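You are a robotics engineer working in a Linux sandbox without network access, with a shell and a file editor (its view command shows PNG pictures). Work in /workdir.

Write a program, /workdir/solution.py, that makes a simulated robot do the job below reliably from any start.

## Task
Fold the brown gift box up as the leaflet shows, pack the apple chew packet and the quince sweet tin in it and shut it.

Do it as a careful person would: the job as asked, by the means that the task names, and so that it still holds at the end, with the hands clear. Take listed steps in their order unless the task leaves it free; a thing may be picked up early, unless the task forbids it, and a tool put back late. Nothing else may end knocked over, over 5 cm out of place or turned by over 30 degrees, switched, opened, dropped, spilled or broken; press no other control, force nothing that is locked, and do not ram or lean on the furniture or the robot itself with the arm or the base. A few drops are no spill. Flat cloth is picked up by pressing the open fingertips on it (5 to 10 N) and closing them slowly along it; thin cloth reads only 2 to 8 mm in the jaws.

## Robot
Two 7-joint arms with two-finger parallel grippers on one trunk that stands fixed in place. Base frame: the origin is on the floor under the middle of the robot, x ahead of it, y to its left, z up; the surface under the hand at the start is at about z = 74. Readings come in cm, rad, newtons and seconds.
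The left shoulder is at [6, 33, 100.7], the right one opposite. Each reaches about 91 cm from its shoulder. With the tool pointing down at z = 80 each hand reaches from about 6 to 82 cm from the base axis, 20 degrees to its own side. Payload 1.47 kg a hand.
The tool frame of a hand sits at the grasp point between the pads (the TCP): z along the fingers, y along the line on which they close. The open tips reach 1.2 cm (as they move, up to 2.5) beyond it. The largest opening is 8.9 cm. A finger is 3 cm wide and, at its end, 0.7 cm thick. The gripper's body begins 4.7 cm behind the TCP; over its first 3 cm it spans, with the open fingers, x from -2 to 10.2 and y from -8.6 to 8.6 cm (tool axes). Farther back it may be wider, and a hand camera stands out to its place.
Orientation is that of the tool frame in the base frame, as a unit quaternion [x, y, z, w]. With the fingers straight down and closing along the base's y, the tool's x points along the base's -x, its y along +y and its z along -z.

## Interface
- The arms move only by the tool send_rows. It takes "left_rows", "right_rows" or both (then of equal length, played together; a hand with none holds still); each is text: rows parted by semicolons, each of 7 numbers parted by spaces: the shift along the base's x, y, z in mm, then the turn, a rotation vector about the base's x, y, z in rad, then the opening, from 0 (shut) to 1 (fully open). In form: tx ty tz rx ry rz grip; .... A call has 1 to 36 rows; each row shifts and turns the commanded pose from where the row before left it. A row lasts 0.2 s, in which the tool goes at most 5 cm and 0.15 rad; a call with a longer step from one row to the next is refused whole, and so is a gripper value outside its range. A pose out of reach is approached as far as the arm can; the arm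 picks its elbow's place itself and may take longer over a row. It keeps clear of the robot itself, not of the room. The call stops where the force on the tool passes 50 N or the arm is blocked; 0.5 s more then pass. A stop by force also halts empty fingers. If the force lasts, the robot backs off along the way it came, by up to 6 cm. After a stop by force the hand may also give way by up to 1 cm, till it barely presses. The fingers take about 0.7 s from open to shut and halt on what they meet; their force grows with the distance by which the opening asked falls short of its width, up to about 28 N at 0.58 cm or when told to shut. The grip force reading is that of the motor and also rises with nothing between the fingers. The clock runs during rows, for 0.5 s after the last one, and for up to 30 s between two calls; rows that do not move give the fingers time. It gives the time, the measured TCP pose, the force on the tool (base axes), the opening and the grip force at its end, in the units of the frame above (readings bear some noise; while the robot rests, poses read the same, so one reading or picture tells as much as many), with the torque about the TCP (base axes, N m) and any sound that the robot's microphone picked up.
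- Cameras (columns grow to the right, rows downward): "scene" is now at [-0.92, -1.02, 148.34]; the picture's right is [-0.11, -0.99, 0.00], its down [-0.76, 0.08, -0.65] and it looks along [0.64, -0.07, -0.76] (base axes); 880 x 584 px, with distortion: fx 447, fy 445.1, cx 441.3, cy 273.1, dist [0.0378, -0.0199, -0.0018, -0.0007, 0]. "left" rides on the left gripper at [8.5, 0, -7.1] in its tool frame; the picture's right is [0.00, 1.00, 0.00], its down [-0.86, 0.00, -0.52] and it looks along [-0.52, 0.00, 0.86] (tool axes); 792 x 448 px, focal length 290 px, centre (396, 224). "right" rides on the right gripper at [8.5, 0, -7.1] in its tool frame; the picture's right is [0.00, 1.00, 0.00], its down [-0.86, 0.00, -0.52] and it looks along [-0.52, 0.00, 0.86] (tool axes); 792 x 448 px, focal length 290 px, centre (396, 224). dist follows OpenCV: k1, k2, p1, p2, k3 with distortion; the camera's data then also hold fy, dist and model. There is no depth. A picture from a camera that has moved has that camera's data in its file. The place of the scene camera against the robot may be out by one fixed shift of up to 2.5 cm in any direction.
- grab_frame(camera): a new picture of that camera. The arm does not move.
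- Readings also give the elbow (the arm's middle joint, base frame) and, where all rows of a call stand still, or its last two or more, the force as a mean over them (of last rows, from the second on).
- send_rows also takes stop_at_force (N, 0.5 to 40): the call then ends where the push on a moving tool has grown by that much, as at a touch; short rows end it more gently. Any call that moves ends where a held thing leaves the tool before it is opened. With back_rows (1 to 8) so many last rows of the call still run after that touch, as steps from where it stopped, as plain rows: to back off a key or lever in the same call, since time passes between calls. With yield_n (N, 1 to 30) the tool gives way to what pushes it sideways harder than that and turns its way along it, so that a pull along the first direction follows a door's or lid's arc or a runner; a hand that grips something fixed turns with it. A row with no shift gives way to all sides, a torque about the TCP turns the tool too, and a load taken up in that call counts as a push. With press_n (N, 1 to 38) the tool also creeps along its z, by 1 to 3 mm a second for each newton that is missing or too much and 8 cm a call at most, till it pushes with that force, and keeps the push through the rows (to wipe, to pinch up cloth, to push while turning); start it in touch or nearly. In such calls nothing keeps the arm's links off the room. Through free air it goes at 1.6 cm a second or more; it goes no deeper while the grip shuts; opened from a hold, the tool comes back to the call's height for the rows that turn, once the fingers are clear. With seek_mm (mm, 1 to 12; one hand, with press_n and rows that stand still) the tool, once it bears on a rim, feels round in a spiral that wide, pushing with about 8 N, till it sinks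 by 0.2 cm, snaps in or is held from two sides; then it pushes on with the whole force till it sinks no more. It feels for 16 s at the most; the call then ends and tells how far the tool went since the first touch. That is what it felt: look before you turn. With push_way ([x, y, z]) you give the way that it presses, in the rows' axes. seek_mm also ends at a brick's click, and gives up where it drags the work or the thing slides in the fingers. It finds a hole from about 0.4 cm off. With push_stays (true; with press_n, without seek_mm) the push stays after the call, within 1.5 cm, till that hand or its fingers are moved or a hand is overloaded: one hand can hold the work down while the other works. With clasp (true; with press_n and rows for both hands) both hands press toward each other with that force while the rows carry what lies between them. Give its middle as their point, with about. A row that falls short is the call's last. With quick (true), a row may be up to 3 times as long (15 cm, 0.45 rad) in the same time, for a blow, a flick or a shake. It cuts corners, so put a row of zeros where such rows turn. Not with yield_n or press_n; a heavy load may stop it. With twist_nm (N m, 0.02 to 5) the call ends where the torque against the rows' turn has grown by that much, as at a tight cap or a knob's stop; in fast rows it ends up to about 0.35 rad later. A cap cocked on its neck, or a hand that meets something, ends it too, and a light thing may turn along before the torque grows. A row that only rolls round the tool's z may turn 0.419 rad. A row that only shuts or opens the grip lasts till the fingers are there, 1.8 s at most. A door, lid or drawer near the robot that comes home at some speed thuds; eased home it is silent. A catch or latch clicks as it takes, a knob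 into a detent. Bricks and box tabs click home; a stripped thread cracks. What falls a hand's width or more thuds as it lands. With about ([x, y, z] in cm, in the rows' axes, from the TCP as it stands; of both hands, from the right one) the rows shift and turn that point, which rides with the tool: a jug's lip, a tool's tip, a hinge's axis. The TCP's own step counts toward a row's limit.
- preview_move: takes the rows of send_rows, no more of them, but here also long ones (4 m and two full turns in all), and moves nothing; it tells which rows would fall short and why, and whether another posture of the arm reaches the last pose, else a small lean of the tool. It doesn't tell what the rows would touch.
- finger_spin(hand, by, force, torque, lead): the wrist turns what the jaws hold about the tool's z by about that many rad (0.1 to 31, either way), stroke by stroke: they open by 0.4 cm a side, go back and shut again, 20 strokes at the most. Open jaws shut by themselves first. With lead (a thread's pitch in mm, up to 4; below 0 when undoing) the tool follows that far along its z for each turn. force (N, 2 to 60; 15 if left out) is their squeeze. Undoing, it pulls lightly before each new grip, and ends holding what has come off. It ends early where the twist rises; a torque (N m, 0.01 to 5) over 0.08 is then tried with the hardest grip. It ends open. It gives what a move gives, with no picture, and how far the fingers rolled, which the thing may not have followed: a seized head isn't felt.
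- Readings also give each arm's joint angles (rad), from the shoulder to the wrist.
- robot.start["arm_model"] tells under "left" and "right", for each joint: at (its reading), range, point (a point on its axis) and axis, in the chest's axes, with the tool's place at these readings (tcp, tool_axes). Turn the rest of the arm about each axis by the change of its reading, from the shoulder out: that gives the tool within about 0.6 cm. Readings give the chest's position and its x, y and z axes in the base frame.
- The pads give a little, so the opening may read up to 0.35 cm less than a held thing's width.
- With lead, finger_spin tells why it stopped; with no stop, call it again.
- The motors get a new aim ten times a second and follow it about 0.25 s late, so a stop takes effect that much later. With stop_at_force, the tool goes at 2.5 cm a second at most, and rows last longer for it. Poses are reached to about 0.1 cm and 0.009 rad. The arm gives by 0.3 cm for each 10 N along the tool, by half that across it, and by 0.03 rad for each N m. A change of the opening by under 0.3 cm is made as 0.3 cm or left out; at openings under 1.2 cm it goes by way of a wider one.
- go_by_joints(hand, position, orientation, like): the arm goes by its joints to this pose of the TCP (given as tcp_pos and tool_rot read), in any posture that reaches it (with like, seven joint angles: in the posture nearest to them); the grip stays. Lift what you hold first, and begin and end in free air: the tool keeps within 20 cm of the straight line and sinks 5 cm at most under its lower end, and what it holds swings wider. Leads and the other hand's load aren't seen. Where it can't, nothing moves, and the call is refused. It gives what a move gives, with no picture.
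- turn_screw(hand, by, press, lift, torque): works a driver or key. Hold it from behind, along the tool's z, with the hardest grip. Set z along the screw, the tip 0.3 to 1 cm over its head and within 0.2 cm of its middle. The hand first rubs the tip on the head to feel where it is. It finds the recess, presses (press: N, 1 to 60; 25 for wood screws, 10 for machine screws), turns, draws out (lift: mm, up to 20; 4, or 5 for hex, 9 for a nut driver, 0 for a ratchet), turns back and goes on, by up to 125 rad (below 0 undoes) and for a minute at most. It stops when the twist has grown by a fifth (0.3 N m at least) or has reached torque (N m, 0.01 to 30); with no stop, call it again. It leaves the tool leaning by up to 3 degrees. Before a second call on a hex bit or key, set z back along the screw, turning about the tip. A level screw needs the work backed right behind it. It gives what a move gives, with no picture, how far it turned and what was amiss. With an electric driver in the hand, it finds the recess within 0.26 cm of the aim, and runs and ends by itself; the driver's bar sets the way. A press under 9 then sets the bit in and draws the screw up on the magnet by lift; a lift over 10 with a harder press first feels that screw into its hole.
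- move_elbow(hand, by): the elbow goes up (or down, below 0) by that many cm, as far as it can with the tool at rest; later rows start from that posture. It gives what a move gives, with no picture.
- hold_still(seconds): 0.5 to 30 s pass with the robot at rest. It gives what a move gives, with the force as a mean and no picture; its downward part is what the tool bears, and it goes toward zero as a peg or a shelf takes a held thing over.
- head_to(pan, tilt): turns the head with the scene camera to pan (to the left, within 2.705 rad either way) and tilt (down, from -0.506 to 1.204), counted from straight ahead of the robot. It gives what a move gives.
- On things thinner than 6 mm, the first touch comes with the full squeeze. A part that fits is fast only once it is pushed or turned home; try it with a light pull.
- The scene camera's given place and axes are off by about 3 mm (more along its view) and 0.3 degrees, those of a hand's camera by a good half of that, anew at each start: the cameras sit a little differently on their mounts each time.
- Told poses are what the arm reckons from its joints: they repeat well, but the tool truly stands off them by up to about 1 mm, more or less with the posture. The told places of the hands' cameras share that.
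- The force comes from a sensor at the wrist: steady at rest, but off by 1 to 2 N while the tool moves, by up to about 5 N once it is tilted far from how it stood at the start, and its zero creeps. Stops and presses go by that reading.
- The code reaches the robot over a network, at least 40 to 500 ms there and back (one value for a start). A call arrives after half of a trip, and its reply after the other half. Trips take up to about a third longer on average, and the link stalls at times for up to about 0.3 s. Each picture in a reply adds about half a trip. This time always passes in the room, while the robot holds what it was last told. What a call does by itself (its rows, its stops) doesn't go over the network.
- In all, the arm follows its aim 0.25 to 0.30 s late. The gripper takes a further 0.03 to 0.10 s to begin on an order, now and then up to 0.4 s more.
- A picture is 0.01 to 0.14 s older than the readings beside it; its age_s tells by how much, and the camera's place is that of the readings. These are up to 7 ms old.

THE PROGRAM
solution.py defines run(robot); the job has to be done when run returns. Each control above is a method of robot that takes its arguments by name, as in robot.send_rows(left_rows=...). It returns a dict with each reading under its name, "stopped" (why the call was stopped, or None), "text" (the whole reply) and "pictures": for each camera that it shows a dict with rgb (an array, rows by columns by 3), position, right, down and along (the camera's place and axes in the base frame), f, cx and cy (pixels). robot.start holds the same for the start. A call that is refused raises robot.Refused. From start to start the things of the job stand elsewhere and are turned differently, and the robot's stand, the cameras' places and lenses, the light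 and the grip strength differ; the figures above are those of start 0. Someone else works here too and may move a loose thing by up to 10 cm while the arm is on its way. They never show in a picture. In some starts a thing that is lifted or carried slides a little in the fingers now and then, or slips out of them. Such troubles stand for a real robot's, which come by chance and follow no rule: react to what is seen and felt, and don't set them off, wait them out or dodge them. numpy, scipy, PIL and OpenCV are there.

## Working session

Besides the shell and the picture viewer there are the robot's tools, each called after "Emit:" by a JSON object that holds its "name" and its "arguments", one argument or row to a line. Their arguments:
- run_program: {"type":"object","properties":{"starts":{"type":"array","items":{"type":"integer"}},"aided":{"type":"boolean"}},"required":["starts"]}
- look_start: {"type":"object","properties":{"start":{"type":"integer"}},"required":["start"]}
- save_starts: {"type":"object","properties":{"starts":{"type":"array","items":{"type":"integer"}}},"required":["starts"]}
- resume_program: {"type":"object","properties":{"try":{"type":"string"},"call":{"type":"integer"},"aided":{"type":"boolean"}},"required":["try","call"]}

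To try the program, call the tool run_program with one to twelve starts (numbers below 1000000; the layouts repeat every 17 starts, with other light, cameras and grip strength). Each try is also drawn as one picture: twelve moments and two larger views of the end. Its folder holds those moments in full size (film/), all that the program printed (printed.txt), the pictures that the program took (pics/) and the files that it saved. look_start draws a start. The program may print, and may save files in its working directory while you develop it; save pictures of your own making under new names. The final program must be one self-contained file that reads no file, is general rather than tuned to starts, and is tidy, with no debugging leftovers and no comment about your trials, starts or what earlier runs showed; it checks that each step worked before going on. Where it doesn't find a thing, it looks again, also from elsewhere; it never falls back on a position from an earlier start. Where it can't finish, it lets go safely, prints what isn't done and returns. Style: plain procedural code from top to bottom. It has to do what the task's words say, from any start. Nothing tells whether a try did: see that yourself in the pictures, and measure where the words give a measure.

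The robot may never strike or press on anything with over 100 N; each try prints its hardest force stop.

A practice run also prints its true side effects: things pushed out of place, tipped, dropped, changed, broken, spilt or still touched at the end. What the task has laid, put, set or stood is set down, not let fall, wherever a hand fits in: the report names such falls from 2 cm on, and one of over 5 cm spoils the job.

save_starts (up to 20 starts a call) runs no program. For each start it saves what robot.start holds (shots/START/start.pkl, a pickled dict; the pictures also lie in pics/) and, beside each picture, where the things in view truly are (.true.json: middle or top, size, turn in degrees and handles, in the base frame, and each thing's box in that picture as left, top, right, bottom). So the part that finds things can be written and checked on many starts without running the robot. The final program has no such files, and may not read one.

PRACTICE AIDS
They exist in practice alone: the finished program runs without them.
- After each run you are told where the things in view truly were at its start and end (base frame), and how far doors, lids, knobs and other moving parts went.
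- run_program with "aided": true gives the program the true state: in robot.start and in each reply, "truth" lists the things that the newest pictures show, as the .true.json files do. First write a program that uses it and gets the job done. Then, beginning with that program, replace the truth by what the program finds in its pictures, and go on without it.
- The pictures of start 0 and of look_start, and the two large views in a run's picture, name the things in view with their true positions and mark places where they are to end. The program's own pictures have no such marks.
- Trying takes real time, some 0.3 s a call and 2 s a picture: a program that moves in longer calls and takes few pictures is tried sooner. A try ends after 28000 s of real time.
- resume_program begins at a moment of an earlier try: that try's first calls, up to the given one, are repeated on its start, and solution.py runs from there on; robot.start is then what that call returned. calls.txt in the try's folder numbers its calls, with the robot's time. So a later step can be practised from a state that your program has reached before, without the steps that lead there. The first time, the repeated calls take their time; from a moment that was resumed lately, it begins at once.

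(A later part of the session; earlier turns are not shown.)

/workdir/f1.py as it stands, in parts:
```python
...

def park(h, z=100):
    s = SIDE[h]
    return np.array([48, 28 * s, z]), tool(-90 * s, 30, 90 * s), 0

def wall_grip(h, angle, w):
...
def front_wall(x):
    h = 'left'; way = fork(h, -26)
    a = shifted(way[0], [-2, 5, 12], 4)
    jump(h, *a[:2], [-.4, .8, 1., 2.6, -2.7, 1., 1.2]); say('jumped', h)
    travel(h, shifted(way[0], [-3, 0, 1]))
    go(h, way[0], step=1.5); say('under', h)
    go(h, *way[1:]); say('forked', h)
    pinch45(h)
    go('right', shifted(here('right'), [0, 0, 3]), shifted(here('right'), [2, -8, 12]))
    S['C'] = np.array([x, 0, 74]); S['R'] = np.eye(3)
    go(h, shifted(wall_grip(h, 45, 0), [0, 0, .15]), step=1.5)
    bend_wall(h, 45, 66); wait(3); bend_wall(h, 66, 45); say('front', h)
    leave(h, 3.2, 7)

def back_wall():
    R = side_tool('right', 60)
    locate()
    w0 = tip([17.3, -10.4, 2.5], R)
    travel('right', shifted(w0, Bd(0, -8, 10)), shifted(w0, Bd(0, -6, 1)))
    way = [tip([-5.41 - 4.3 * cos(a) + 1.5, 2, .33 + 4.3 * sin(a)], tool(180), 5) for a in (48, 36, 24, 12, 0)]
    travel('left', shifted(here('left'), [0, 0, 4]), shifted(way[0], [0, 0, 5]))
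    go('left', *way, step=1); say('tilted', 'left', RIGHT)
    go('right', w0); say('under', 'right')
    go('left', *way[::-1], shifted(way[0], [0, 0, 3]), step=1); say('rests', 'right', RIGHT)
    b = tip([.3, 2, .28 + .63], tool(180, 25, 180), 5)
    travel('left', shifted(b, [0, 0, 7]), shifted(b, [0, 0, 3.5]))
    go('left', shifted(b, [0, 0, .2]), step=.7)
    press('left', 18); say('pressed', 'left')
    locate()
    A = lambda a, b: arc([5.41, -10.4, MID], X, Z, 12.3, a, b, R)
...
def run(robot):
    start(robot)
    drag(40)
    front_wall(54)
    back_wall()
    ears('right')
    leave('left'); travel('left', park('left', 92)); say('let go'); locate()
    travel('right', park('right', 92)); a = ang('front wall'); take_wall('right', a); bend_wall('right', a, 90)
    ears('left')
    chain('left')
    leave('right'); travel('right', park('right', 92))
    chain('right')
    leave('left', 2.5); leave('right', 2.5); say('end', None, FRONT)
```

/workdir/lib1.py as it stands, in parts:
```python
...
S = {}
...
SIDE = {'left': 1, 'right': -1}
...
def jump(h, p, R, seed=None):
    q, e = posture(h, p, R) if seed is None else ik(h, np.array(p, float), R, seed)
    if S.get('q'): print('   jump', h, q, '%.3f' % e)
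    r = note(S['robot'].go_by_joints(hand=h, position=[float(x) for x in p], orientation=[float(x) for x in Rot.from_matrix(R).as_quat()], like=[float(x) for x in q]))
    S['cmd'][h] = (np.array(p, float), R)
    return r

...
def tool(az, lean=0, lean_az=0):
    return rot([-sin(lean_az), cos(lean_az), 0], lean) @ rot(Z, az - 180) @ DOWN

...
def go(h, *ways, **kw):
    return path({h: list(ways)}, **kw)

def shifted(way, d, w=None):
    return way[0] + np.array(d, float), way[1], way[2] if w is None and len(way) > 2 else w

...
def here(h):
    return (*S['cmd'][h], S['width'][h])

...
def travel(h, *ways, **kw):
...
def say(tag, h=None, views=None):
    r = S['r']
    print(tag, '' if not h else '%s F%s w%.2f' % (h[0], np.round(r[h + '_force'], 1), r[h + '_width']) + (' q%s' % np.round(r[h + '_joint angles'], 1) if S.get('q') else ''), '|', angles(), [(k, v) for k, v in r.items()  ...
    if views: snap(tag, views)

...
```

Emit:
{"name": "run_program", "arguments": {
  "starts": [0,11,5,14],
  "aided": true
}}

```text
start 0: the program crashed; ended at 20 s after 9 calls; force stops 0; side effects: gift box is still touched; picture: runs/017_start0/film.png
truly, at the start (base frame, cm): brown gift box middle [57.8, -0.6, 74.1], turned -97.0 degrees; apple chew packet middle [67.4, -41.9, 74.9], turned -60.0 degrees; brown gift box inside top [58.2, -0.7, 74.3], turned -97.0 degrees; quince sweet tin middle [64.9, 32.1, 74.9], turned -80.0 degrees; brown gift box right front ear middle [48.3, -10.4, 74.1], turned to -0.0 degrees (shut 90.0, open 0.0); brown gift box right inner wall middle [55.6, -19.1, 74.1], turned to 0.0 degrees (shut 90.0, open 0.0); brown gift box right wall top middle [56.0, -15.8, 74.1], turned to 0.0 degrees (shut 90.0, open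 0.0); brown gift box right outer wall middle [56.4, -12.4, 74.1], turned to -0.0 degrees (shut 90.0, open 0.0); brown gift box front wall middle [49.5, 0.4, 74.1], turned to 0.0 degrees (shut 90.0, open 0.0); brown gift box right back ear middle [64.8, -12.4, 74.1], turned to 0.0 degrees (shut 90.0, open 0.0); brown gift box back wall middle [66.2, -1.6, 74.1], turned to -0.0 degrees (shut 90.0, open 0.0); brown gift box right lid wing middle [73.3, -12.5, 74.1], turned to 0.0 degrees (shut 90.0, open 0.0); brown gift box left front ear middle [50.9, 11.2, 74.1], turned to -0.0 degrees (shut 90.0, open 0.0); brown gift box left outer wall middle [59.3, 11.2, 74.1], turned to -0.0 degrees (shut 90.0, open 0.0); brown gift box lid middle [74.5, -2.6, 74.1], turned to -0.0 degrees (shut 90.0, open 0.0); brown gift box left back ear middle [67.4, 9.2, 74.1], turned to 0.0 degrees (shut 90.0, open 0.0)
truly, at the end (base frame, cm): brown gift box middle [47.8, 0.2, 74.1], turned -91.0 degrees; apple chew packet middle [67.4, -41.9, 74.9], turned -60.0 degrees; brown gift box inside top [48.2, 0.2, 74.3], turned -91.0 degrees; quince sweet tin middle [64.9, 32.1, 74.9], turned -80.0 degrees; brown gift box front wall middle [39.4, 0.3, 74.2], turned to 0.1 degrees (shut 90.0, open 0.0); brown gift box back wall middle [56.2, 0.1, 74.2], turned to 0.0 degrees (shut 90.0, open 0.0); brown gift box right outer wall middle [47.6, -11.7, 74.2], turned to 0.0 degrees (shut 90.0, open 0.0); brown gift box left outer wall middle [48.0, 12.1, 74.2], turned to 0.0 degrees (shut 90.0, open 0.0); brown gift box right front ear middle [39.3, -10.6, 74.2], turned to 0.0 degrees (shut 90.0, open 0.0); brown gift box left front ear middle [39.6, 11.2, 74.2], turned to 0.0 degrees (shut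 90.0, open 0.0); brown gift box right back ear middle [55.9, -10.8, 74.2], turned to 0.0 degrees (shut 90.0, open 0.0); brown gift box left back ear middle [56.3, 10.9, 74.2], turned to 0.1 degrees (shut 90.0, open 0.0); brown gift box right wall top middle [47.5, -15.1, 74.2], turned to -0.0 degrees (shut 90.0, open 0.0); brown gift box left wall top middle [48.0, 15.5, 74.2], turned to 0.0 degrees (shut 90.0, open 0.0); brown gift box lid middle [64.5, -0.1, 74.2], turned to -0.0 degrees (shut 90.0, open 0.0); brown gift box right inner wall middle [47.5, -18.4, 74.2], turned to -0.0 degrees (shut 90.0, open 0.0)
truly, parts that move: brown gift box right front ear turns from 90 (shut) to 0 (open) degrees: -0 at the start, -0 to -0 on the way, 0 at the end; brown gift box right inner wall turns from 90 (shut) to 0 (open) degrees: 0 at the start, 0 to 0 on the way, -0 at the end; brown gift box right wall top turns from 90 (shut) to 0 (open) degrees: 0 at the start, 0 to 0 on the way, -0 at the end; brown gift box right outer wall turns from 90 (shut) to 0 (open) degrees: -0 at the start, -0 to -0 on the way, 0 at the end; brown gift box front wall turns from 90 (shut) to 0 (open) degrees: 0 at the start, 0 to 0.1 on the way, 0.1 at the end; brown gift box right back ear turns from 90 (shut) to 0 (open) degrees: 0 at the start, 0 to 0 on the way, 0 at the end; brown gift box back wall turns from 90 (shut) to 0 (open) degrees: -0 at the start, -0 to -0 on the way, 0 at the end; brown gift box right lid wing turns from 90 (shut) to 0 (open) degrees: 0 at the start, 0 to 0 on the way, 0 at the end
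   jump left [ 0.08 -0.28  0.    2.24  0.    1.19 -0.97] 0.000
   jump right [ 0.08 -0.28 -0.    2.24 -0.    1.19  0.08] 0.000
   off right [0.05 0.03 0.16] 0.3
pressed r F[-2.7 -0.7  6.7] w7.56 q[ 0.4  0.9  0.2  1.3 -0.   1.1  0.6] | box [57.9, -0.6, 74.1] -7.0 t0 
dragged r F[ 3.2 -0.9  8.7] w7.59 q[ 0.4  0.6  0.2  1.8 -0.   0.9  0.6] | box [49.6, 0.3, 74.1] -3.0 t0 
dragged r F[3.7 0.4 8.6] w7.69 q[ 0.4  0.6  0.2  1.8 -0.   0.9  0.6] | box [47.8, 0.2, 74.1] -1.0 t0 
dragged r F[ 0.6 -1.8 15.4] w7.72 q[ 0.4  0.6  0.2  1.8 -0.   0.9  0.6] | box [47.8, 0.2, 74.1] -1.0 t0 
   jump left [-1.47  1.19  1.7   2.98 -2.32  0.83  0.26] 0.000
Traceback (most recent call last):
  File "solution.py", line 384, in run
    front_wall(54)
    ~~~~~~~~~~^^^^
  File "solution.py", line 285, in front_wall
    jump(h, *a[:2], [-.4, .8, 1., 2.6, -2.7, 1., 1.2]); say('jumped', h)
    ~~~~^^^^^^^^^^^^^^^^^^^^^^^^^^^^^^^^^^^^^^^^^^^^^^
  File "solution.py", line 71, in jump
    r = note(S['robot'].go_by_joints(hand=h, position=[float(x) for x in p], orientation=[float(x) for x in Rot.from_matrix(R).as_quat()], like=[float(x) for x in q]))
             ~~~~~~~~~~~~~~~~~~~~~~~^^^^^^^^^^^^^^^^^^^^^^^^^^^^^^^^^^^^^^^^^^^^^^^^^^^^^^^^^^^^^^^^^^^^^^^^^^^^^^^^^^^^^^^^^^^^^^^^^^^^^^^^^^^^^^^^^^^^^^^^^^^^^^^^^^
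Refused: it found no way there; nothing moved

start 11: the program crashed; ended at 19 s after 9 calls; force stops 0; side effects: gift box is still touched; picture: runs/017_start11/film.png
truly, at the start (base frame, cm): brown gift box middle [54.8, -3.2, 74.1], turned -100.0 degrees; apple chew packet middle [69.4, -40.3, 74.9], turned -56.0 degrees; brown gift box inside top [55.2, -3.3, 74.3], turned -100.0 degrees; quince sweet tin middle [65.6, 28.8, 74.9], turned 170.0 degrees; brown gift box right inner wall middle [51.6, -21.5, 74.1], turned to 0.0 degrees (shut 90.0, open 0.0); brown gift box right wall top middle [52.2, -18.2, 74.1], turned to 0.0 degrees (shut 90.0, open 0.0); brown gift box right outer wall middle [52.8, -14.9, 74.1], turned to -0.0 degrees (shut 90.0, open 0.0); brown gift box right front ear middle [44.8, -12.4, 74.1], turned to -0.0 degrees (shut 90.0, open 0.0); brown gift box right back ear middle [61.1, -15.3, 74.1], turned to 0.0 degrees (shut 90.0, open 0.0); brown gift box right lid wing middle [69.6, -15.9, 74.1], turned to 0.0 degrees (shut 90.0, open 0.0); brown gift box front wall middle [46.6, -1.7, 74.1], turned to 0.0 degrees (shut 90.0, open 0.0); brown gift box back wall middle [63.2, -4.7, 74.1], turned to -0.0 degrees (shut 90.0, open 0.0); brown gift box lid middle [71.3, -6.1, 74.1], turned to -0.0 degrees (shut 90.0, open 0.0); brown gift box left outer wall middle [56.9, 8.5, 74.1], turned to -0.0 degrees (shut 90.0, open 0.0); brown gift box left front ear middle [48.6, 9.0, 74.1], turned to -0.0 degrees (shut 90.0, open 0.0); brown gift box left back ear middle [64.9, 6.1, 74.1], turned to 0.0 degrees (shut 90.0, open 0.0)
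truly, at the end (base frame, cm): brown gift box middle [47.9, 0.0, 74.1], turned -94.0 degrees; apple chew packet middle [69.4, -40.3, 74.9], turned -56.0 degrees; brown gift box inside top [48.3, -0.1, 74.3], turned -94.0 degrees; quince sweet tin middle [65.6, 28.8, 74.9], turned 170.0 degrees; brown gift box front wall middle [39.5, 0.6, 74.2], turned to 0.1 degrees (shut 90.0, open 0.0); brown gift box back wall middle [56.4, -0.7, 74.1], turned to 0.0 degrees (shut 90.0, open 0.0); brown gift box left outer wall middle [48.9, 11.8, 74.2], turned to 0.0 degrees (shut 90.0, open 0.0); brown gift box right outer wall middle [47.0, -11.9, 74.2], turned to 0.0 degrees (shut 90.0, open 0.0); brown gift box left front ear middle [40.5, 11.5, 74.2], turned to 0.0 degrees (shut 90.0, open 0.0); brown gift box right front ear middle [38.8, -10.2, 74.2], turned to 0.0 degrees (shut 90.0, open 0.0); brown gift box left back ear middle [57.1, 10.2, 74.2], turned to 0.0 degrees (shut 90.0, open 0.0); brown gift box right back ear middle [55.4, -11.5, 74.2], turned to 0.0 degrees (shut 90.0, open 0.0); brown gift box left wall top middle [49.1, 15.2, 74.2], turned to -0.0 degrees (shut 90.0, open 0.0); brown gift box right wall top middle [46.8, -15.3, 74.2], turned to 0.0 degrees (shut 90.0, open 0.0); brown gift box lid middle [64.6, -1.3, 74.1], turned to -0.0 degrees (shut 90.0, open 0.0); brown gift box left inner wall middle [49.4, 18.5, 74.2], turned to 0.0 degrees (shut 90.0, open 0.0)
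truly, parts that move: brown gift box right inner wall turns from 90 (shut) to 0 (open) degrees: 0 at the start, 0 to 0 on the way, -0 at the end; brown gift box right wall top turns from 90 (shut) to 0 (open) degrees: 0 at the start, 0 to 0 on the way, 0 at the end; brown gift box right outer wall turns from 90 (shut) to 0 (open) degrees: -0 at the start, -0 to -0 on the way, 0 at the end; brown gift box right front ear turns from 90 (shut) to 0 (open) degrees: -0 at the start, -0 to -0 on the way, 0 at the end; brown gift box right back ear turns from 90 (shut) to 0 (open) degrees: 0 at the start, 0 to 0 on the way, 0 at the end; brown gift box right lid wing turns from 90 (shut) to 0 (open) degrees: 0 at the start, 0 to 0 on the way, 0 at the end; brown gift box front wall turns from 90 (shut) to 0 (open) degrees: 0 at the start, 0 to 0.1 on the way, 0.1 at the end; brown gift box back wall turns from 90 (shut) to 0 (open) degrees: -0 at the start, -0 to -0 on the way, 0 at the end
   jump left [ 0.08 -0.28  0.    2.24  0.    1.19 -0.97] 0.000
   jump right [ 0.08 -0.28 -0.    2.24 -0.    1.19  0.08] 0.000
   off right [0.   0.09 0.12] 0.2
pressed r F[-2.4 -1.1  8.2] w7.60 q[0.4 0.8 0.2 1.6 0.  1.  0.7] | box [54.9, -3.1, 74.1] -10.0 t0 
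dragged r F[ 2.8 -1.2  8. ] w7.60 q[ 0.4  0.6  0.2  1.8 -0.   0.9  0.6] | box [49.3, -0.6, 74.1] -7.0 t0 
dragged r F[ 2.9 -1.1  8.2] w7.64 q[ 0.4  0.6  0.3  1.8 -0.1  0.9  0.6] | box [48.0, 0.0, 74.1] -4.0 t0 
dragged r F[-0.7 -3.6 16.9] w7.71 q[ 0.4  0.6  0.2  1.8 -0.1  0.9  0.6] | box [47.9, 0.0, 74.1] -4.0 t0 
   jump left [-1.51  1.14  1.69  2.95 -2.33  0.71  0.22] 0.000
Traceback (most recent call last):
  File "solution.py", line 384, in run
    front_wall(54)
    ~~~~~~~~~~^^^^
  File "solution.py", line 285, in front_wall
    jump(h, *a[:2], [-.4, .8, 1., 2.6, -2.7, 1., 1.2]); say('jumped', h)
    ~~~~^^^^^^^^^^^^^^^^^^^^^^^^^^^^^^^^^^^^^^^^^^^^^^
  File "solution.py", line 71, in jump
    r = note(S['robot'].go_by_joints(hand=h, position=[float(x) for x in p], orientation=[float(x) for x in Rot.from_matrix(R).as_quat()], like=[float(x) for x in q]))
             ~~~~~~~~~~~~~~~~~~~~~~~^^^^^^^^^^^^^^^^^^^^^^^^^^^^^^^^^^^^^^^^^^^^^^^^^^^^^^^^^^^^^^^^^^^^^^^^^^^^^^^^^^^^^^^^^^^^^^^^^^^^^^^^^^^^^^^^^^^^^^^^^^^^^^^^^^
Refused: it found no way there; nothing moved

start 5: the program crashed; ended at 17 s after 9 calls; force stops 0; side effects: gift box is still touched; picture: runs/017_start5/film.png
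truly, at the start (base frame, cm): brown gift box middle [54.1, 3.1, 74.1], turned -82.0 degrees; apple chew packet middle [68.2, -43.2, 74.9], turned 88.0 degrees; brown gift box inside top [54.5, 3.1, 74.3], turned -82.0 degrees; quince sweet tin middle [66.3, 33.0, 74.9], turned 58.0 degrees; brown gift box right inner wall middle [56.5, -15.4, 74.1], turned to 0.0 degrees (shut 90.0, open 0.0); brown gift box left front ear middle [44.4, 12.8, 74.1], turned to -0.0 degrees (shut 90.0, open 0.0); brown gift box left wall top middle [52.1, 18.2, 74.1], turned to 0.0 degrees (shut 90.0, open 0.0); brown gift box left inner wall middle [51.7, 21.5, 74.1], turned to 0.0 degrees (shut 90.0, open 0.0); brown gift box right wall top middle [56.1, -12.1, 74.1], turned to 0.0 degrees (shut 90.0, open 0.0); brown gift box left outer wall middle [52.5, 14.9, 74.1], turned to -0.0 degrees (shut 90.0, open 0.0); brown gift box right outer wall middle [55.7, -8.7, 74.1], turned to -0.0 degrees (shut 90.0, open 0.0); brown gift box front wall middle [45.8, 2.0, 74.1], turned to 0.0 degrees (shut 90.0, open 0.0); brown gift box right front ear middle [47.3, -8.8, 74.1], turned to -0.0 degrees (shut 90.0, open 0.0); brown gift box left back ear middle [60.9, 14.9, 74.1], turned to 0.0 degrees (shut 90.0, open 0.0); brown gift box right back ear middle [63.8, -6.6, 74.1], turned to 0.0 degrees (shut 90.0, open 0.0); brown gift box back wall middle [62.5, 4.2, 74.1], turned to -0.0 degrees (shut 90.0, open 0.0)
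truly, at the end (base frame, cm): brown gift box middle [47.9, 0.3, 74.1], turned -87.0 degrees; apple chew packet middle [68.2, -43.2, 74.9], turned 88.0 degrees; brown gift box inside top [48.3, 0.3, 74.3], turned -87.0 degrees; quince sweet tin middle [66.3, 33.0, 74.9], turned 58.0 degrees; brown gift box front wall middle [39.5, -0.2, 74.2], turned to 0.0 degrees (shut 90.0, open 0.0); brown gift box back wall middle [56.4, 0.7, 74.2], turned to 0.0 degrees (shut 90.0, open 0.0); brown gift box right outer wall middle [48.5, -11.6, 74.2], turned to 0.0 degrees (shut 90.0, open 0.0); brown gift box left outer wall middle [47.3, 12.1, 74.2], turned to 0.0 degrees (shut 90.0, open 0.0); brown gift box right front ear middle [40.2, -11.0, 74.2], turned to 0.0 degrees (shut 90.0, open 0.0); brown gift box right back ear middle [56.8, -10.1, 74.2], turned to 0.0 degrees (shut 90.0, open 0.0); brown gift box left front ear middle [39.0, 10.7, 74.2], turned to 0.0 degrees (shut 90.0, open 0.0); brown gift box right wall top middle [48.7, -15.0, 74.2], turned to 0.0 degrees (shut 90.0, open 0.0); brown gift box left back ear middle [55.6, 11.6, 74.2], turned to 0.0 degrees (shut 90.0, open 0.0); brown gift box left wall top middle [47.1, 15.5, 74.2], turned to -0.0 degrees (shut 90.0, open 0.0); brown gift box lid middle [64.6, 1.2, 74.2], turned to -0.0 degrees (shut 90.0, open 0.0); brown gift box right inner wall middle [48.9, -18.3, 74.2], turned to 0.0 degrees (shut 90.0, open 0.0)
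truly, parts that move: brown gift box right inner wall turns from 90 (shut) to 0 (open) degrees: 0 at the start, 0 to 0 on the way, 0 at the end; brown gift box left front ear turns from 90 (shut) to 0 (open) degrees: -0 at the start, -0 to -0 on the way, 0 at the end; brown gift box left wall top turns from 90 (shut) to 0 (open) degrees: 0 at the start, 0 to 0 on the way, -0 at the end; brown gift box left inner wall turns from 90 (shut) to 0 (open) degrees: 0 at the start, 0 to 0 on the way, -0 at the end; brown gift box right wall top turns from 90 (shut) to 0 (open) degrees: 0 at the start, 0 to 0 on the way, 0 at the end; brown gift box left outer wall turns from 90 (shut) to 0 (open) degrees: -0 at the start, -0 to -0 on the way, 0 at the end; brown gift box right outer wall turns from 90 (shut) to 0 (open) degrees: -0 at the start, -0 to -0 on the way, 0 at the end; brown gift box front wall turns from 90 (shut) to 0 (open) degrees: 0 at the start, 0 to 0 on the way, 0 at the end
   jump left [ 0.08 -0.28  0.    2.24  0.    1.19 -0.97] 0.000
   jump right [ 0.08 -0.28 -0.    2.24 -0.    1.19  0.08] 0.000
pressed r F[-1.4 -1.1  7.5] w7.57 q[ 0.5  0.9  0.2  1.3 -0.1  1.1  0.5] | box [54.1, 3.1, 74.1] 8.0 t0 
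dragged r F[2.8 1.3 7.6] w7.64 q[ 0.4  0.6  0.2  1.8 -0.   0.9  0.6] | box [49.0, 0.9, 74.1] 5.0 t0 
dragged r F[3.6 2.1 9.3] w7.64 q[0.4 0.6 0.2 1.9 0.  0.8 0.7] | box [47.9, 0.3, 74.1] 3.0 t0 
dragged r F[ 0.6  1.3 15.3] w7.76 q[0.4 0.6 0.2 1.9 0.  0.8 0.7] | box [47.9, 0.3, 74.1] 3.0 t0 
   jump left [-1.39  1.23  1.73  2.99 -2.3   0.99  0.33] 0.000
Traceback (most recent call last):
  File "solution.py", line 384, in run
    front_wall(54)
    ~~~~~~~~~~^^^^
  File "solution.py", line 285, in front_wall
    jump(h, *a[:2], [-.4, .8, 1., 2.6, -2.7, 1., 1.2]); say('jumped', h)
    ~~~~^^^^^^^^^^^^^^^^^^^^^^^^^^^^^^^^^^^^^^^^^^^^^^
  File "solution.py", line 71, in jump
    r = note(S['robot'].go_by_joints(hand=h, position=[float(x) for x in p], orientation=[float(x) for x in Rot.from_matrix(R).as_quat()], like=[float(x) for x in q]))
             ~~~~~~~~~~~~~~~~~~~~~~~^^^^^^^^^^^^^^^^^^^^^^^^^^^^^^^^^^^^^^^^^^^^^^^^^^^^^^^^^^^^^^^^^^^^^^^^^^^^^^^^^^^^^^^^^^^^^^^^^^^^^^^^^^^^^^^^^^^^^^^^^^^^^^^^^^
Refused: it found no way there; nothing moved

start 14: the program crashed; ended at 22 s after 9 calls; force stops 0; side effects: gift box is still touched; picture: runs/017_start14/film.png
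truly, at the start (base frame, cm): brown gift box middle [53.5, 9.8, 74.1], turned -94.0 degrees; apple chew packet middle [63.6, -25.5, 74.9], turned -86.0 degrees; brown gift box inside top [53.9, 9.8, 74.3], turned -94.0 degrees; quince sweet tin middle [69.2, 39.6, 74.9], turned -92.0 degrees; brown gift box right inner wall middle [52.1, -8.8, 74.1], turned to 0.0 degrees (shut 90.0, open 0.0); brown gift box right wall top middle [52.4, -5.5, 74.1], turned to 0.0 degrees (shut 90.0, open 0.0); brown gift box right front ear middle [44.4, -0.4, 74.1], turned to -0.0 degrees (shut 90.0, open 0.0); brown gift box right outer wall middle [52.6, -2.1, 74.1], turned to -0.0 degrees (shut 90.0, open 0.0); brown gift box right back ear middle [61.0, -1.7, 74.1], turned to 0.0 degrees (shut 90.0, open 0.0); brown gift box front wall middle [45.1, 10.4, 74.1], turned to 0.0 degrees (shut 90.0, open 0.0); brown gift box back wall middle [61.9, 9.2, 74.1], turned to -0.0 degrees (shut 90.0, open 0.0); brown gift box right lid wing middle [69.5, -1.4, 74.1], turned to 0.0 degrees (shut 90.0, open 0.0); brown gift box left front ear middle [46.0, 21.2, 74.1], turned to -0.0 degrees (shut 90.0, open 0.0); brown gift box lid middle [70.2, 8.6, 74.1], turned to -0.0 degrees (shut 90.0, open 0.0); brown gift box left outer wall middle [54.4, 21.7, 74.1], turned to -0.0 degrees (shut 90.0, open 0.0); brown gift box left back ear middle [62.6, 20.0, 74.1], turned to 0.0 degrees (shut 90.0, open 0.0)
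truly, at the end (base frame, cm): brown gift box middle [47.7, 0.6, 74.1], turned -90.0 degrees; apple chew packet middle [63.6, -25.5, 74.9], turned -86.0 degrees; brown gift box inside top [48.1, 0.6, 74.3], turned -90.0 degrees; quince sweet tin middle [69.2, 39.6, 74.9], turned -92.0 degrees; brown gift box back wall middle [56.2, 0.6, 74.1], turned to -0.0 degrees (shut 90.0, open 0.0); brown gift box front wall middle [39.3, 0.6, 74.2], turned to 0.0 degrees (shut 90.0, open 0.0); brown gift box right outer wall middle [47.7, -11.3, 74.2], turned to 0.0 degrees (shut 90.0, open 0.0); brown gift box right back ear middle [56.1, -10.3, 74.2], turned to 0.0 degrees (shut 90.0, open 0.0); brown gift box right front ear middle [39.4, -10.3, 74.2], turned to 0.0 degrees (shut 90.0, open 0.0); brown gift box right wall top middle [47.7, -14.7, 74.2], turned to -0.0 degrees (shut 90.0, open 0.0); brown gift box left outer wall middle [47.8, 12.5, 74.2], turned to 0.0 degrees (shut 90.0, open 0.0); brown gift box right inner wall middle [47.7, -18.1, 74.2], turned to -0.0 degrees (shut 90.0, open 0.0); brown gift box left back ear middle [56.1, 11.4, 74.2], turned to 0.1 degrees (shut 90.0, open 0.0); brown gift box left front ear middle [39.4, 11.4, 74.2], turned to 0.0 degrees (shut 90.0, open 0.0); brown gift box lid middle [64.5, 0.5, 74.1], turned to 0.0 degrees (shut 90.0, open 0.0); brown gift box left wall top middle [47.8, 15.8, 74.2], turned to 0.0 degrees (shut 90.0, open 0.0)
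truly, parts that move: brown gift box right inner wall turns from 90 (shut) to 0 (open) degrees: 0 at the start, 0 to 0 on the way, -0 at the end; brown gift box right wall top turns from 90 (shut) to 0 (open) degrees: 0 at the start, 0 to 0 on the way, -0 at the end; brown gift box right front ear turns from 90 (shut) to 0 (open) degrees: -0 at the start, -0 to -0 on the way, 0 at the end; brown gift box right outer wall turns from 90 (shut) to 0 (open) degrees: -0 at the start, -0 to -0 on the way, 0 at the end; brown gift box right back ear turns from 90 (shut) to 0 (open) degrees: 0 at the start, 0 to 0 on the way, 0 at the end; brown gift box front wall turns from 90 (shut) to 0 (open) degrees: 0 at the start, 0 to 0 on the way, 0 at the end; brown gift box back wall turns from 90 (shut) to 0 (open) degrees: -0 at the start, -0 to -0 on the way, -0 at the end; brown gift box right lid wing turns from 90 (shut) to 0 (open) degrees: 0 at the start, 0 to 0 on the way, 0 at the end
   jump left [ 0.08 -0.28  0.    2.24  0.    1.19 -0.97] 0.000
   jump right [ 0.08 -0.28 -0.    2.24 -0.    1.19  0.08] 0.000
pressed r F[-1.5 -0.8  7.5] w7.59 q[ 0.5  1.   0.2  1.1 -0.1  1.2  0.8] | box [53.6, 9.8, 74.1] -4.0 t0 
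dragged r F[2.6 3.2 8.5] w7.67 q[ 0.4  0.6  0.3  1.8 -0.   0.9  0.6] | box [48.7, 2.6, 74.1] 0.0 t0 
dragged r F[ 1.2  2.8 12.9] w7.67 q[ 0.4  0.6  0.3  1.9 -0.   0.9  0.6] | box [47.8, 0.6, 74.1] 0.0 t0 
dragged r F[ 0.3  2.2 14.5] w7.75 q[ 0.4  0.6  0.3  1.9 -0.   0.9  0.6] | box [47.7, 0.6, 74.1] 0.0 t0 
   jump left [-1.48  1.21  1.71  2.99 -2.32  0.86  0.26] 0.000
Traceback (most recent call last):
  File "solution.py", line 384, in run
    front_wall(54)
    ~~~~~~~~~~^^^^
  File "solution.py", line 285, in front_wall
    jump(h, *a[:2], [-.4, .8, 1., 2.6, -2.7, 1., 1.2]); say('jumped', h)
    ~~~~^^^^^^^^^^^^^^^^^^^^^^^^^^^^^^^^^^^^^^^^^^^^^^
  File "solution.py", line 71, in jump
    r = note(S['robot'].go_by_joints(hand=h, position=[float(x) for x in p], orientation=[float(x) for x in Rot.from_matrix(R).as_quat()], like=[float(x) for x in q]))
             ~~~~~~~~~~~~~~~~~~~~~~~^^^^^^^^^^^^^^^^^^^^^^^^^^^^^^^^^^^^^^^^^^^^^^^^^^^^^^^^^^^^^^^^^^^^^^^^^^^^^^^^^^^^^^^^^^^^^^^^^^^^^^^^^^^^^^^^^^^^^^^^^^^^^^^^^^
Refused: it found no way there; nothing moved
```

```bash
cd /workdir && python - <<'E'
s=open('f1.py').read()
s=s.replace("""    a = shifted(way[0], [-2, 5, 12], 4)
    jump(h, *a[:2], [-.4, .8, 1., 2.6, -2.7, 1., 1.2]); say('jumped', h)
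    travel(h, shifted(way[0], [-3, 0, 1]))
""","""    travel(h, shifted(way[0], [-3, 4, 9]), shifted(way[0], [-3, 0, 1]))
""")
s=s.replace("""    travel('left', shifted(here('left'), [0, 0, 4]), shifted(way[0], [0, 0, 5]))
""","""    go('left', shifted(here('left'), [4, 14, 12])); jump('left', [46, 24, 98], tool(-150))
    travel('left', shifted(way[0], [0, 0, 5]))
""")
s=s.replace("""def park(h, z=100):
    s = SIDE[h]
    return np.array([48, 28 * s, z]), tool(-90 * s, 30, 90 * s), 0
""","""def park(h, z=98):
    s = SIDE[h]
    travel(h, (np.array([48, 30 * s, z]), tool(-90 * s, 20, 90 * s), S['width'][h]))
    q = S['r'][h + '_joint angles']
    if q[5] < .3 or abs(q[2]) > 1.4 or q[1] > 1.2: jump(h, *S['cmd'][h])
""")
s=s.replace("travel('left', park('left', 92))","park('left')").replace("travel('right', park('right', 92))","park('right')")
open('f1.py','w').write(s)
E
cat lib1.py f1.py > solution.py; tail -16 f1.py
```

```text
    jump('right', [45, -30, 100], tool(0))
    grab('scene'); locate()

def run(robot):
    start(robot)
    drag(40)
    front_wall(54)
    back_wall()
    ears('right')
    leave('left'); park('left'); say('let go'); locate()
    park('right'); a = ang('front wall'); take_wall('right', a); bend_wall('right', a, 90)
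    ears('left')
    chain('left')
    leave('right'); park('right')
    chain('right')
    leave('left', 2.5); leave('right', 2.5); say('end', None, FRONT)
```

Emit:
{"name": "run_program", "arguments": {
  "starts": [0],
  "aided": true
}}

```text
start 0: the program crashed; ended at 158 s after 60 calls; force stops 0; side effects: none; picture: runs/018_start0/film.png
truly, at the start (base frame, cm): brown gift box middle [57.8, -0.6, 74.1], turned -97.0 degrees; apple chew packet middle [67.4, -41.9, 74.9], turned -60.0 degrees; brown gift box inside top [58.2, -0.7, 74.3], turned -97.0 degrees; quince sweet tin middle [64.9, 32.1, 74.9], turned -80.0 degrees; brown gift box right front ear middle [48.3, -10.4, 74.1], turned to -0.0 degrees (shut 90.0, open 0.0); brown gift box right inner wall middle [55.6, -19.1, 74.1], turned to 0.0 degrees (shut 90.0, open 0.0); brown gift box right wall top middle [56.0, -15.8, 74.1], turned to 0.0 degrees (shut 90.0, open 0.0); brown gift box right outer wall middle [56.4, -12.4, 74.1], turned to -0.0 degrees (shut 90.0, open 0.0); brown gift box front wall middle [49.5, 0.4, 74.1], turned to 0.0 degrees (shut 90.0, open 0.0); brown gift box right back ear middle [64.8, -12.4, 74.1], turned to 0.0 degrees (shut 90.0, open 0.0); brown gift box back wall middle [66.2, -1.6, 74.1], turned to -0.0 degrees (shut 90.0, open 0.0); brown gift box right lid wing middle [73.3, -12.5, 74.1], turned to 0.0 degrees (shut 90.0, open 0.0); brown gift box left front ear middle [50.9, 11.2, 74.1], turned to -0.0 degrees (shut 90.0, open 0.0); brown gift box left outer wall middle [59.3, 11.2, 74.1], turned to -0.0 degrees (shut 90.0, open 0.0); brown gift box lid middle [74.5, -2.6, 74.1], turned to -0.0 degrees (shut 90.0, open 0.0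); brown gift box left back ear middle [67.4, 9.2, 74.1], turned to 0.0 degrees (shut 90.0, open 0.0)
truly, at the end (base frame, cm): brown gift box middle [54.7, 0.9, 74.1], turned -91.0 degrees; apple chew packet middle [67.4, -41.9, 74.9], turned -60.0 degrees; brown gift box inside top [55.1, 0.9, 74.3], turned -91.0 degrees; quince sweet tin middle [64.9, 32.1, 74.9], turned -80.0 degrees; brown gift box left inner wall middle [55.1, 19.5, 74.2], turned to -0.0 degrees (shut 90.0, open 0.0); brown gift box right inner wall middle [54.3, -17.7, 74.2], turned to -0.0 degrees (shut 90.0, open 0.0); brown gift box left front ear middle [48.7, 11.9, 76.9], turned to 0.0 degrees (shut 90.0, open 0.0); brown gift box left lid wing middle [64.2, 10.6, 84.9], turned to 0.6 degrees (shut 90.0, open 0.0); brown gift box left wall top middle [55.1, 16.2, 74.2], turned to 0.0 degrees (shut 90.0, open 0.0); brown gift box right lid wing middle [63.2, -9.2, 85.0], turned to 14.4 degrees (shut 90.0, open 0.0); brown gift box right wall top middle [54.4, -14.4, 74.2], turned to -0.0 degrees (shut 90.0, open 0.0); brown gift box left outer wall middle [55.0, 12.8, 74.2], turned to 0.0 degrees (shut 90.0, open 0.0); brown gift box right front ear middle [50.6, -7.8, 77.6], turned to 83.3 degrees (shut 90.0, open 0.0); brown gift box left back ear middle [61.4, 11.6, 76.9], turned to -1.4 degrees (shut 90.0, open 0.0); brown gift box right outer wall middle [54.5, -11.0, 74.2], turned to 0.0 degrees (shut 90.0, open 0.0); brown gift box right back ear middle [58.7, -8.0, 77.7], turned to 82.7 degrees (shut 90.0, open 0.0)
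truly, parts that move: brown gift box right front ear turns from 90 (shut) to 0 (open) degrees: -0 at the start, -0 to 143.8 on the way, 83.3 at the end; brown gift box right inner wall turns from 90 (shut) to 0 (open) degrees: 0 at the start, 0 to 0 on the way, -0 at the end; brown gift box right wall top turns from 90 (shut) to 0 (open) degrees: 0 at the start, 0 to 0 on the way, -0 at the end; brown gift box right outer wall turns from 90 (shut) to 0 (open) degrees: -0 at the start, -0 to 0.2 on the way, 0 at the end; brown gift box front wall turns from 90 (shut) to 0 (open) degrees: 0 at the start, 0 to 125.1 on the way, 72.8 at the end; brown gift box right back ear turns from 90 (shut) to 0 (open) degrees: 0 at the start, 0 to 142.9 on the way, 82.7 at the end; brown gift box back wall turns from 90 (shut) to 0 (open) degrees: -0 at the start, -0.3 to 132.3 on the way, 70.1 at the end; brown gift box right lid wing turns from 90 (shut) to 0 (open) degrees: 0 at the start, 0 to 29.3 on the way, 14.4 at the end
he comman
forked l F[0.  2.1 0.5] w3.99 q[ 0.4  0.2  0.2  2.4 -3.1  0.4  1.9] | box [56.0, 0.0, 74.3] -3.0 t1 Rwing=12 FW=32 BW=50 
pinched l F[ 4.3  1.5 10.7] w0.53 q[ 0.3  0.3  0.3  2.4 -3.   0.5  1.8] | box [56.5, 0.6, 74.2] -3.0 t0 Rwing=12 FW=38 BW=49 
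111 r F[ 1.1 -0.4  0.5] w0.00 q[-0.6  0.6  0.8  2.   0.9  0.8 -2.2] | box [56.3, 0.6, 75.2] -3.0 t11 Rwing=22 FW=49 lid=3 Lout=2 BW=104 
over r F[ 1.7 -1.8  0.4] w0.00 q[-0.7  0.6  0.8  2.2  1.   0.7 -2.4] | box [56.1, 0.6, 75.6] -3.0 t16 Rwing=29 FW=53 lid=2 BW=132 
free r F[-0.2  0.1  0.1] w0.00 q[-0.6  0.8  0.7  1.7  0.7  1.  -2.1] | box [56.4, 0.7, 74.2] -3.0 t0 FW=38 Rwing=14 BW=75 
over l F[ 6.1  2.  19.4] w0.33 q[-0.5  1.2  1.2  1.5 -0.4  1.3 -0.8] | box [54.2, 1.1, 74.1] -1.0 t0 FW=125 BW=71 Rwing=14 
back l F[-4.6  4.9 24.5] w0.33 q[-0.7  0.9  1.2  2.2 -0.8  0.6 -0.6] | box [54.5, 0.9, 74.2] -1.0 t0 FW=90 Rwing=14 BW=71 
ear 27 r F[-1.6 -1.3 -0.5] w0.00 q[-0.7  0.7  0.8  2.2  1.   0.7 -2.5] | box [54.5, 0.9, 74.2] -1.0 t0 Rfe=23 FW=90 BW=71 
ear r F[ 0.3 -0.7  0.3] w0.00 q[-0.6  0.8  0.8  2.1  1.1  0.6 -2.4] | box [54.5, 0.9, 74.2] -1.0 t0 Rfe=143 FW=90 BW=71 Rwing=14 
free r F[-0.3 -0.2 -0.2] w0.00 q[-0.8  0.7  0.7  2.1  0.8  0.9 -2.4] | box [54.5, 0.9, 74.2] -1.0 t0 FW=90 BW=71 Rfe=83 
ear 27 r F[ 1.  -0.8 -0.6] w0.00 q[-0.6  0.9  0.7  1.9  0.8  0.8 -2.3] | box [54.5, 0.9, 74.2] -1.0 t0 Rbe=18 FW=90 Rwing=14 Rfe=83 BW=82 
ear r F[-0.5 -0.7  0.5] w0.00 q[-0.5  0.9  0.8  1.9  0.9  0.6 -2.3] | box [54.5, 0.9, 74.2] -1.0 t0 Rbe=142 FW=90 Rfe=83 BW=71 Rwing=14 
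free r F[-0.4 -0.2 -0.1] w0.00 q[-0.8  0.7  0.7  2.   0.8  0.9 -2.3] | box [54.5, 0.9, 74.2] -1.0 t0 FW=90 BW=70 Rfe=83 Rbe=83 
   jump left [-0.01 -0.16 -0.09  2.2   0.37  1.16 -1.82] 0.000
let go  | box [54.7, 0.9, 74.1] -1.0 t0 Rbe=83 Rwing=14 Rfe=83 BW=70 FW=73 
Traceback (most recent call last):
  File "solution.py", line 389, in run
    park('right'); a = ang('front wall'); take_wall('right', a); bend_wall('right', a, 90)
                                          ~~~~~~~~~^^^^^^^^^^^^
  File "solution.py", line 249, in take_wall
    w = wall_grip(h, angle, 0)
  File "solution.py", line 245, in wall_grip
    T = rot(Y, angle - 90)
               ~~~~~~^~~~
TypeError: unsupported operand type(s) for -: 'NoneType' and 'int'
```

```bash
cd /workdir; sed -n 4,28p runs/018_start0/printed.txt | cut -c1-190; cat runs/018_start0/calls.txt | cut -c1-100 | sed -n 1,64p | awk '{printf "%s | ", $0} END {print ""}' | cut -c1-2500
```

```text
pressed r F[-2.4 -1.2  8. ] w7.59 q[ 0.4  0.9  0.2  1.3 -0.   1.1  0.6] | box [57.9, -0.6, 74.1] -7.0 t0 
dragged r F[ 2.7 -0.9  7.9] w7.59 q[ 0.4  0.6  0.2  1.8 -0.   0.9  0.6] | box [49.3, 0.3, 74.1] -3.0 t0 
dragged r F[ 2.6 -0.1  7.4] w7.66 q[ 0.4  0.6  0.2  1.8 -0.   0.9  0.6] | box [47.9, 0.2, 74.1] -1.0 t0 
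dragged r F[-0.7 -3.  15.6] w7.69 q[ 0.4  0.6  0.2  1.8 -0.   0.9  0.6] | box [47.8, 0.2, 74.1] -1.0 t0 
under l F[0.3 2.4 1.2] w4.03 q[ 1.1  0.7 -0.2  2.8  0.1 -1.2 -0.9] | box [47.8, 0.2, 74.1] -1.0 t0 
forked l F[-3.8  3.2 -0.6] w4.12 q[ 1.1  0.5 -0.3  2.9  0.1 -1.  -1. ] | box [47.9, 0.2, 74.1] -1.0 t0 FW=42 
pinched l F[1.4 2.7 4.2] w0.33 q[ 1.1  0.6 -0.3  2.8  0.1 -1.1 -1. ] | box [48.1, 0.3, 74.1] -2.0 t0 FW=44 
stopped stopped in row 3 (right hand): the held thing left the tool; the comma
front l F[-0.2  1.8  1.1] w0.26 q[ 1.   0.6 -0.3  2.7 -0.  -1.  -1. ] | box [54.3, 0.1, 74.2] -1.0 t0 FW=44 
   off right [-0.16  0.01 -0.08] 0.3
   jump left [ 0.22 -0.21  0.    2.22  0.    1.13 -2.4 ] 0.000
tilted l F[-0.1  0.1  2.7] w5.02 q[ 0.5  0.4  0.2  2.1 -0.1  0.6 -2.4] | box [54.1, 0.1, 75.9] -1.0 t19 FW=19 
under r F[-0.1 -0.5  0.1] w0.00 q[-0.3  1.1  0.6  1.3  0.6  1.  -2. ] | box [54.1, 0.1, 76.0] -1.0 t19 FW=19 
rests r F[-0.6 -0.2 -0.1] w0.00 q[-0.3  1.1  0.6  1.3  0.6  1.  -2. ] | box [54.2, 0.1, 75.5] -1.0 t13 FW=26 
   off left [ 0.01 -0.16 -0.02] 0.1
pressed l F[-1.5  3.1 12.9] w5.12 q[ 0.7  0.5 -0.2  2.1 -0.8  0.2 -1.8] | box [54.4, 0.1, 74.1] -1.0 t0 Rwing=22 FW=26 BW=13 lid=6 
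back r F[ 0.9 -1.2 -0.1] w0.00 q[-0.6  0.6  0.8  2.   0.9  0.9 -2.2] | box [54.5, 0.1, 74.1] -1.0 t0 Rwing=24 BW=92 FW=26 lid=7 
free r F[ 0.  -0.1  0. ] w0.00 q[-0.4  1.   0.6  1.4  0.7  0.9 -2. ] | box [54.5, 0.1, 74.1] -1.0 t0 Rwing=11 FW=26 BW=45 
stopped stopped in row 3 (left hand): the held thing left the tool; the comman
forked l F[0.  2.1 0.5] w3.99 q[ 0.4  0.2  0.2  2.4 -3.1  0.4  1.9] | box [56.0, 0.0, 74.3] -3.0 t1 Rwing=12 FW=32 BW=50 
pinched l F[ 4.3  1.5 10.7] w0.53 q[ 0.3  0.3  0.3  2.4 -3.   0.5  1.8] | box [56.5, 0.6, 74.2] -3.0 t0 Rwing=12 FW=38 BW=49 
111 r F[ 1.1 -0.4  0.5] w0.00 q[-0.6  0.6  0.8  2.   0.9  0.8 -2.2] | box [56.3, 0.6, 75.2] -3.0 t11 Rwing=22 FW=49 lid=3 Lout=2 BW=104 
over r F[ 1.7 -1.8  0.4] w0.00 q[-0.7  0.6  0.8  2.2  1.   0.7 -2.4] | box [56.1, 0.6, 75.6] -3.0 t16 Rwing=29 FW=53 lid=2 BW=132 
free r F[-0.2  0.1  0.1] w0.00 q[-0.6  0.8  0.7  1.7  0.7  1.  -2.1] | box [56.4, 0.7, 74.2] -3.0 t0 FW=38 Rwing=14 BW=75 
over l F[ 6.1  2.  19.4] w0.33 q[-0.5  1.2  1.2  1.5 -0.4  1.3 -0.8] | box [54.2, 1.1, 74.1] -1.0 t0 FW=125 BW=71 Rwing=14 
1 4.6 s go_by_joints | 2 8.1 s go_by_joints | 3 8.2 s grab_frame | 4 11.9 s send_rows | 5 13.1 s send_rows | 6 16.5 s send_rows | 7 17.5 s send_rows | 8 19.3 s send_rows | 9 23.1 s send_rows | 10 24.4 s send_rows | 11 26.6 s send_rows | 12 28.6 s send_rows | 13 30.4 s send_rows | 14 32.4 s send_rows | 15 34.1 s send_rows | 16 35.5 s send_rows | 17 39.1 s hold_still | 18 40.5 s send_rows | 19 41.8 s send_rows | 20 43.0 s send_rows | 21 47.8 s send_rows | 22 49.5 s send_rows | 23 51.9 s go_by_joints | 24 55.0 s send_rows | 25 58.5 s send_rows | 26 59.6 s send_rows | 27 61.8 s send_rows | 28 63.5 s send_rows | 29 65.1 s send_rows | 30 66.3 s send_rows | 31 70.9 s send_rows | 32 73.4 s hold_still | 33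 76.9 s send_rows | 34 78.1 s send_rows | 35 79.3 s send_rows | 36 83.0 s send_rows | 37 85.2 s send_rows | 38 87.2 s send_rows | 39 90.3 s send_rows | 40 91.9 s send_rows | 41 99.5 s hold_still | 42 103.2 s send_rows | 43 107.9 s send_rows | 44 114.5 s hold_still | 45 116.3 s send_rows | 46 118.2 s send_rows | 47 120.6 s send_rows | 48 123.4 s send_rows | 49 129.0 s hold_still | 50 132.0 s send_rows | 51 133.4 s send_rows | 52 135.9 s send_rows | 53 138.7 s send_rows | 54 144.3 s hold_still | 55 147.3 s send_rows | 56 149.2 s send_rows | 57 150.6 s send_rows | 58 152.6 s send_rows | 59 155.9 s go_by_joints | 60 157.8 s send_rows | 
```

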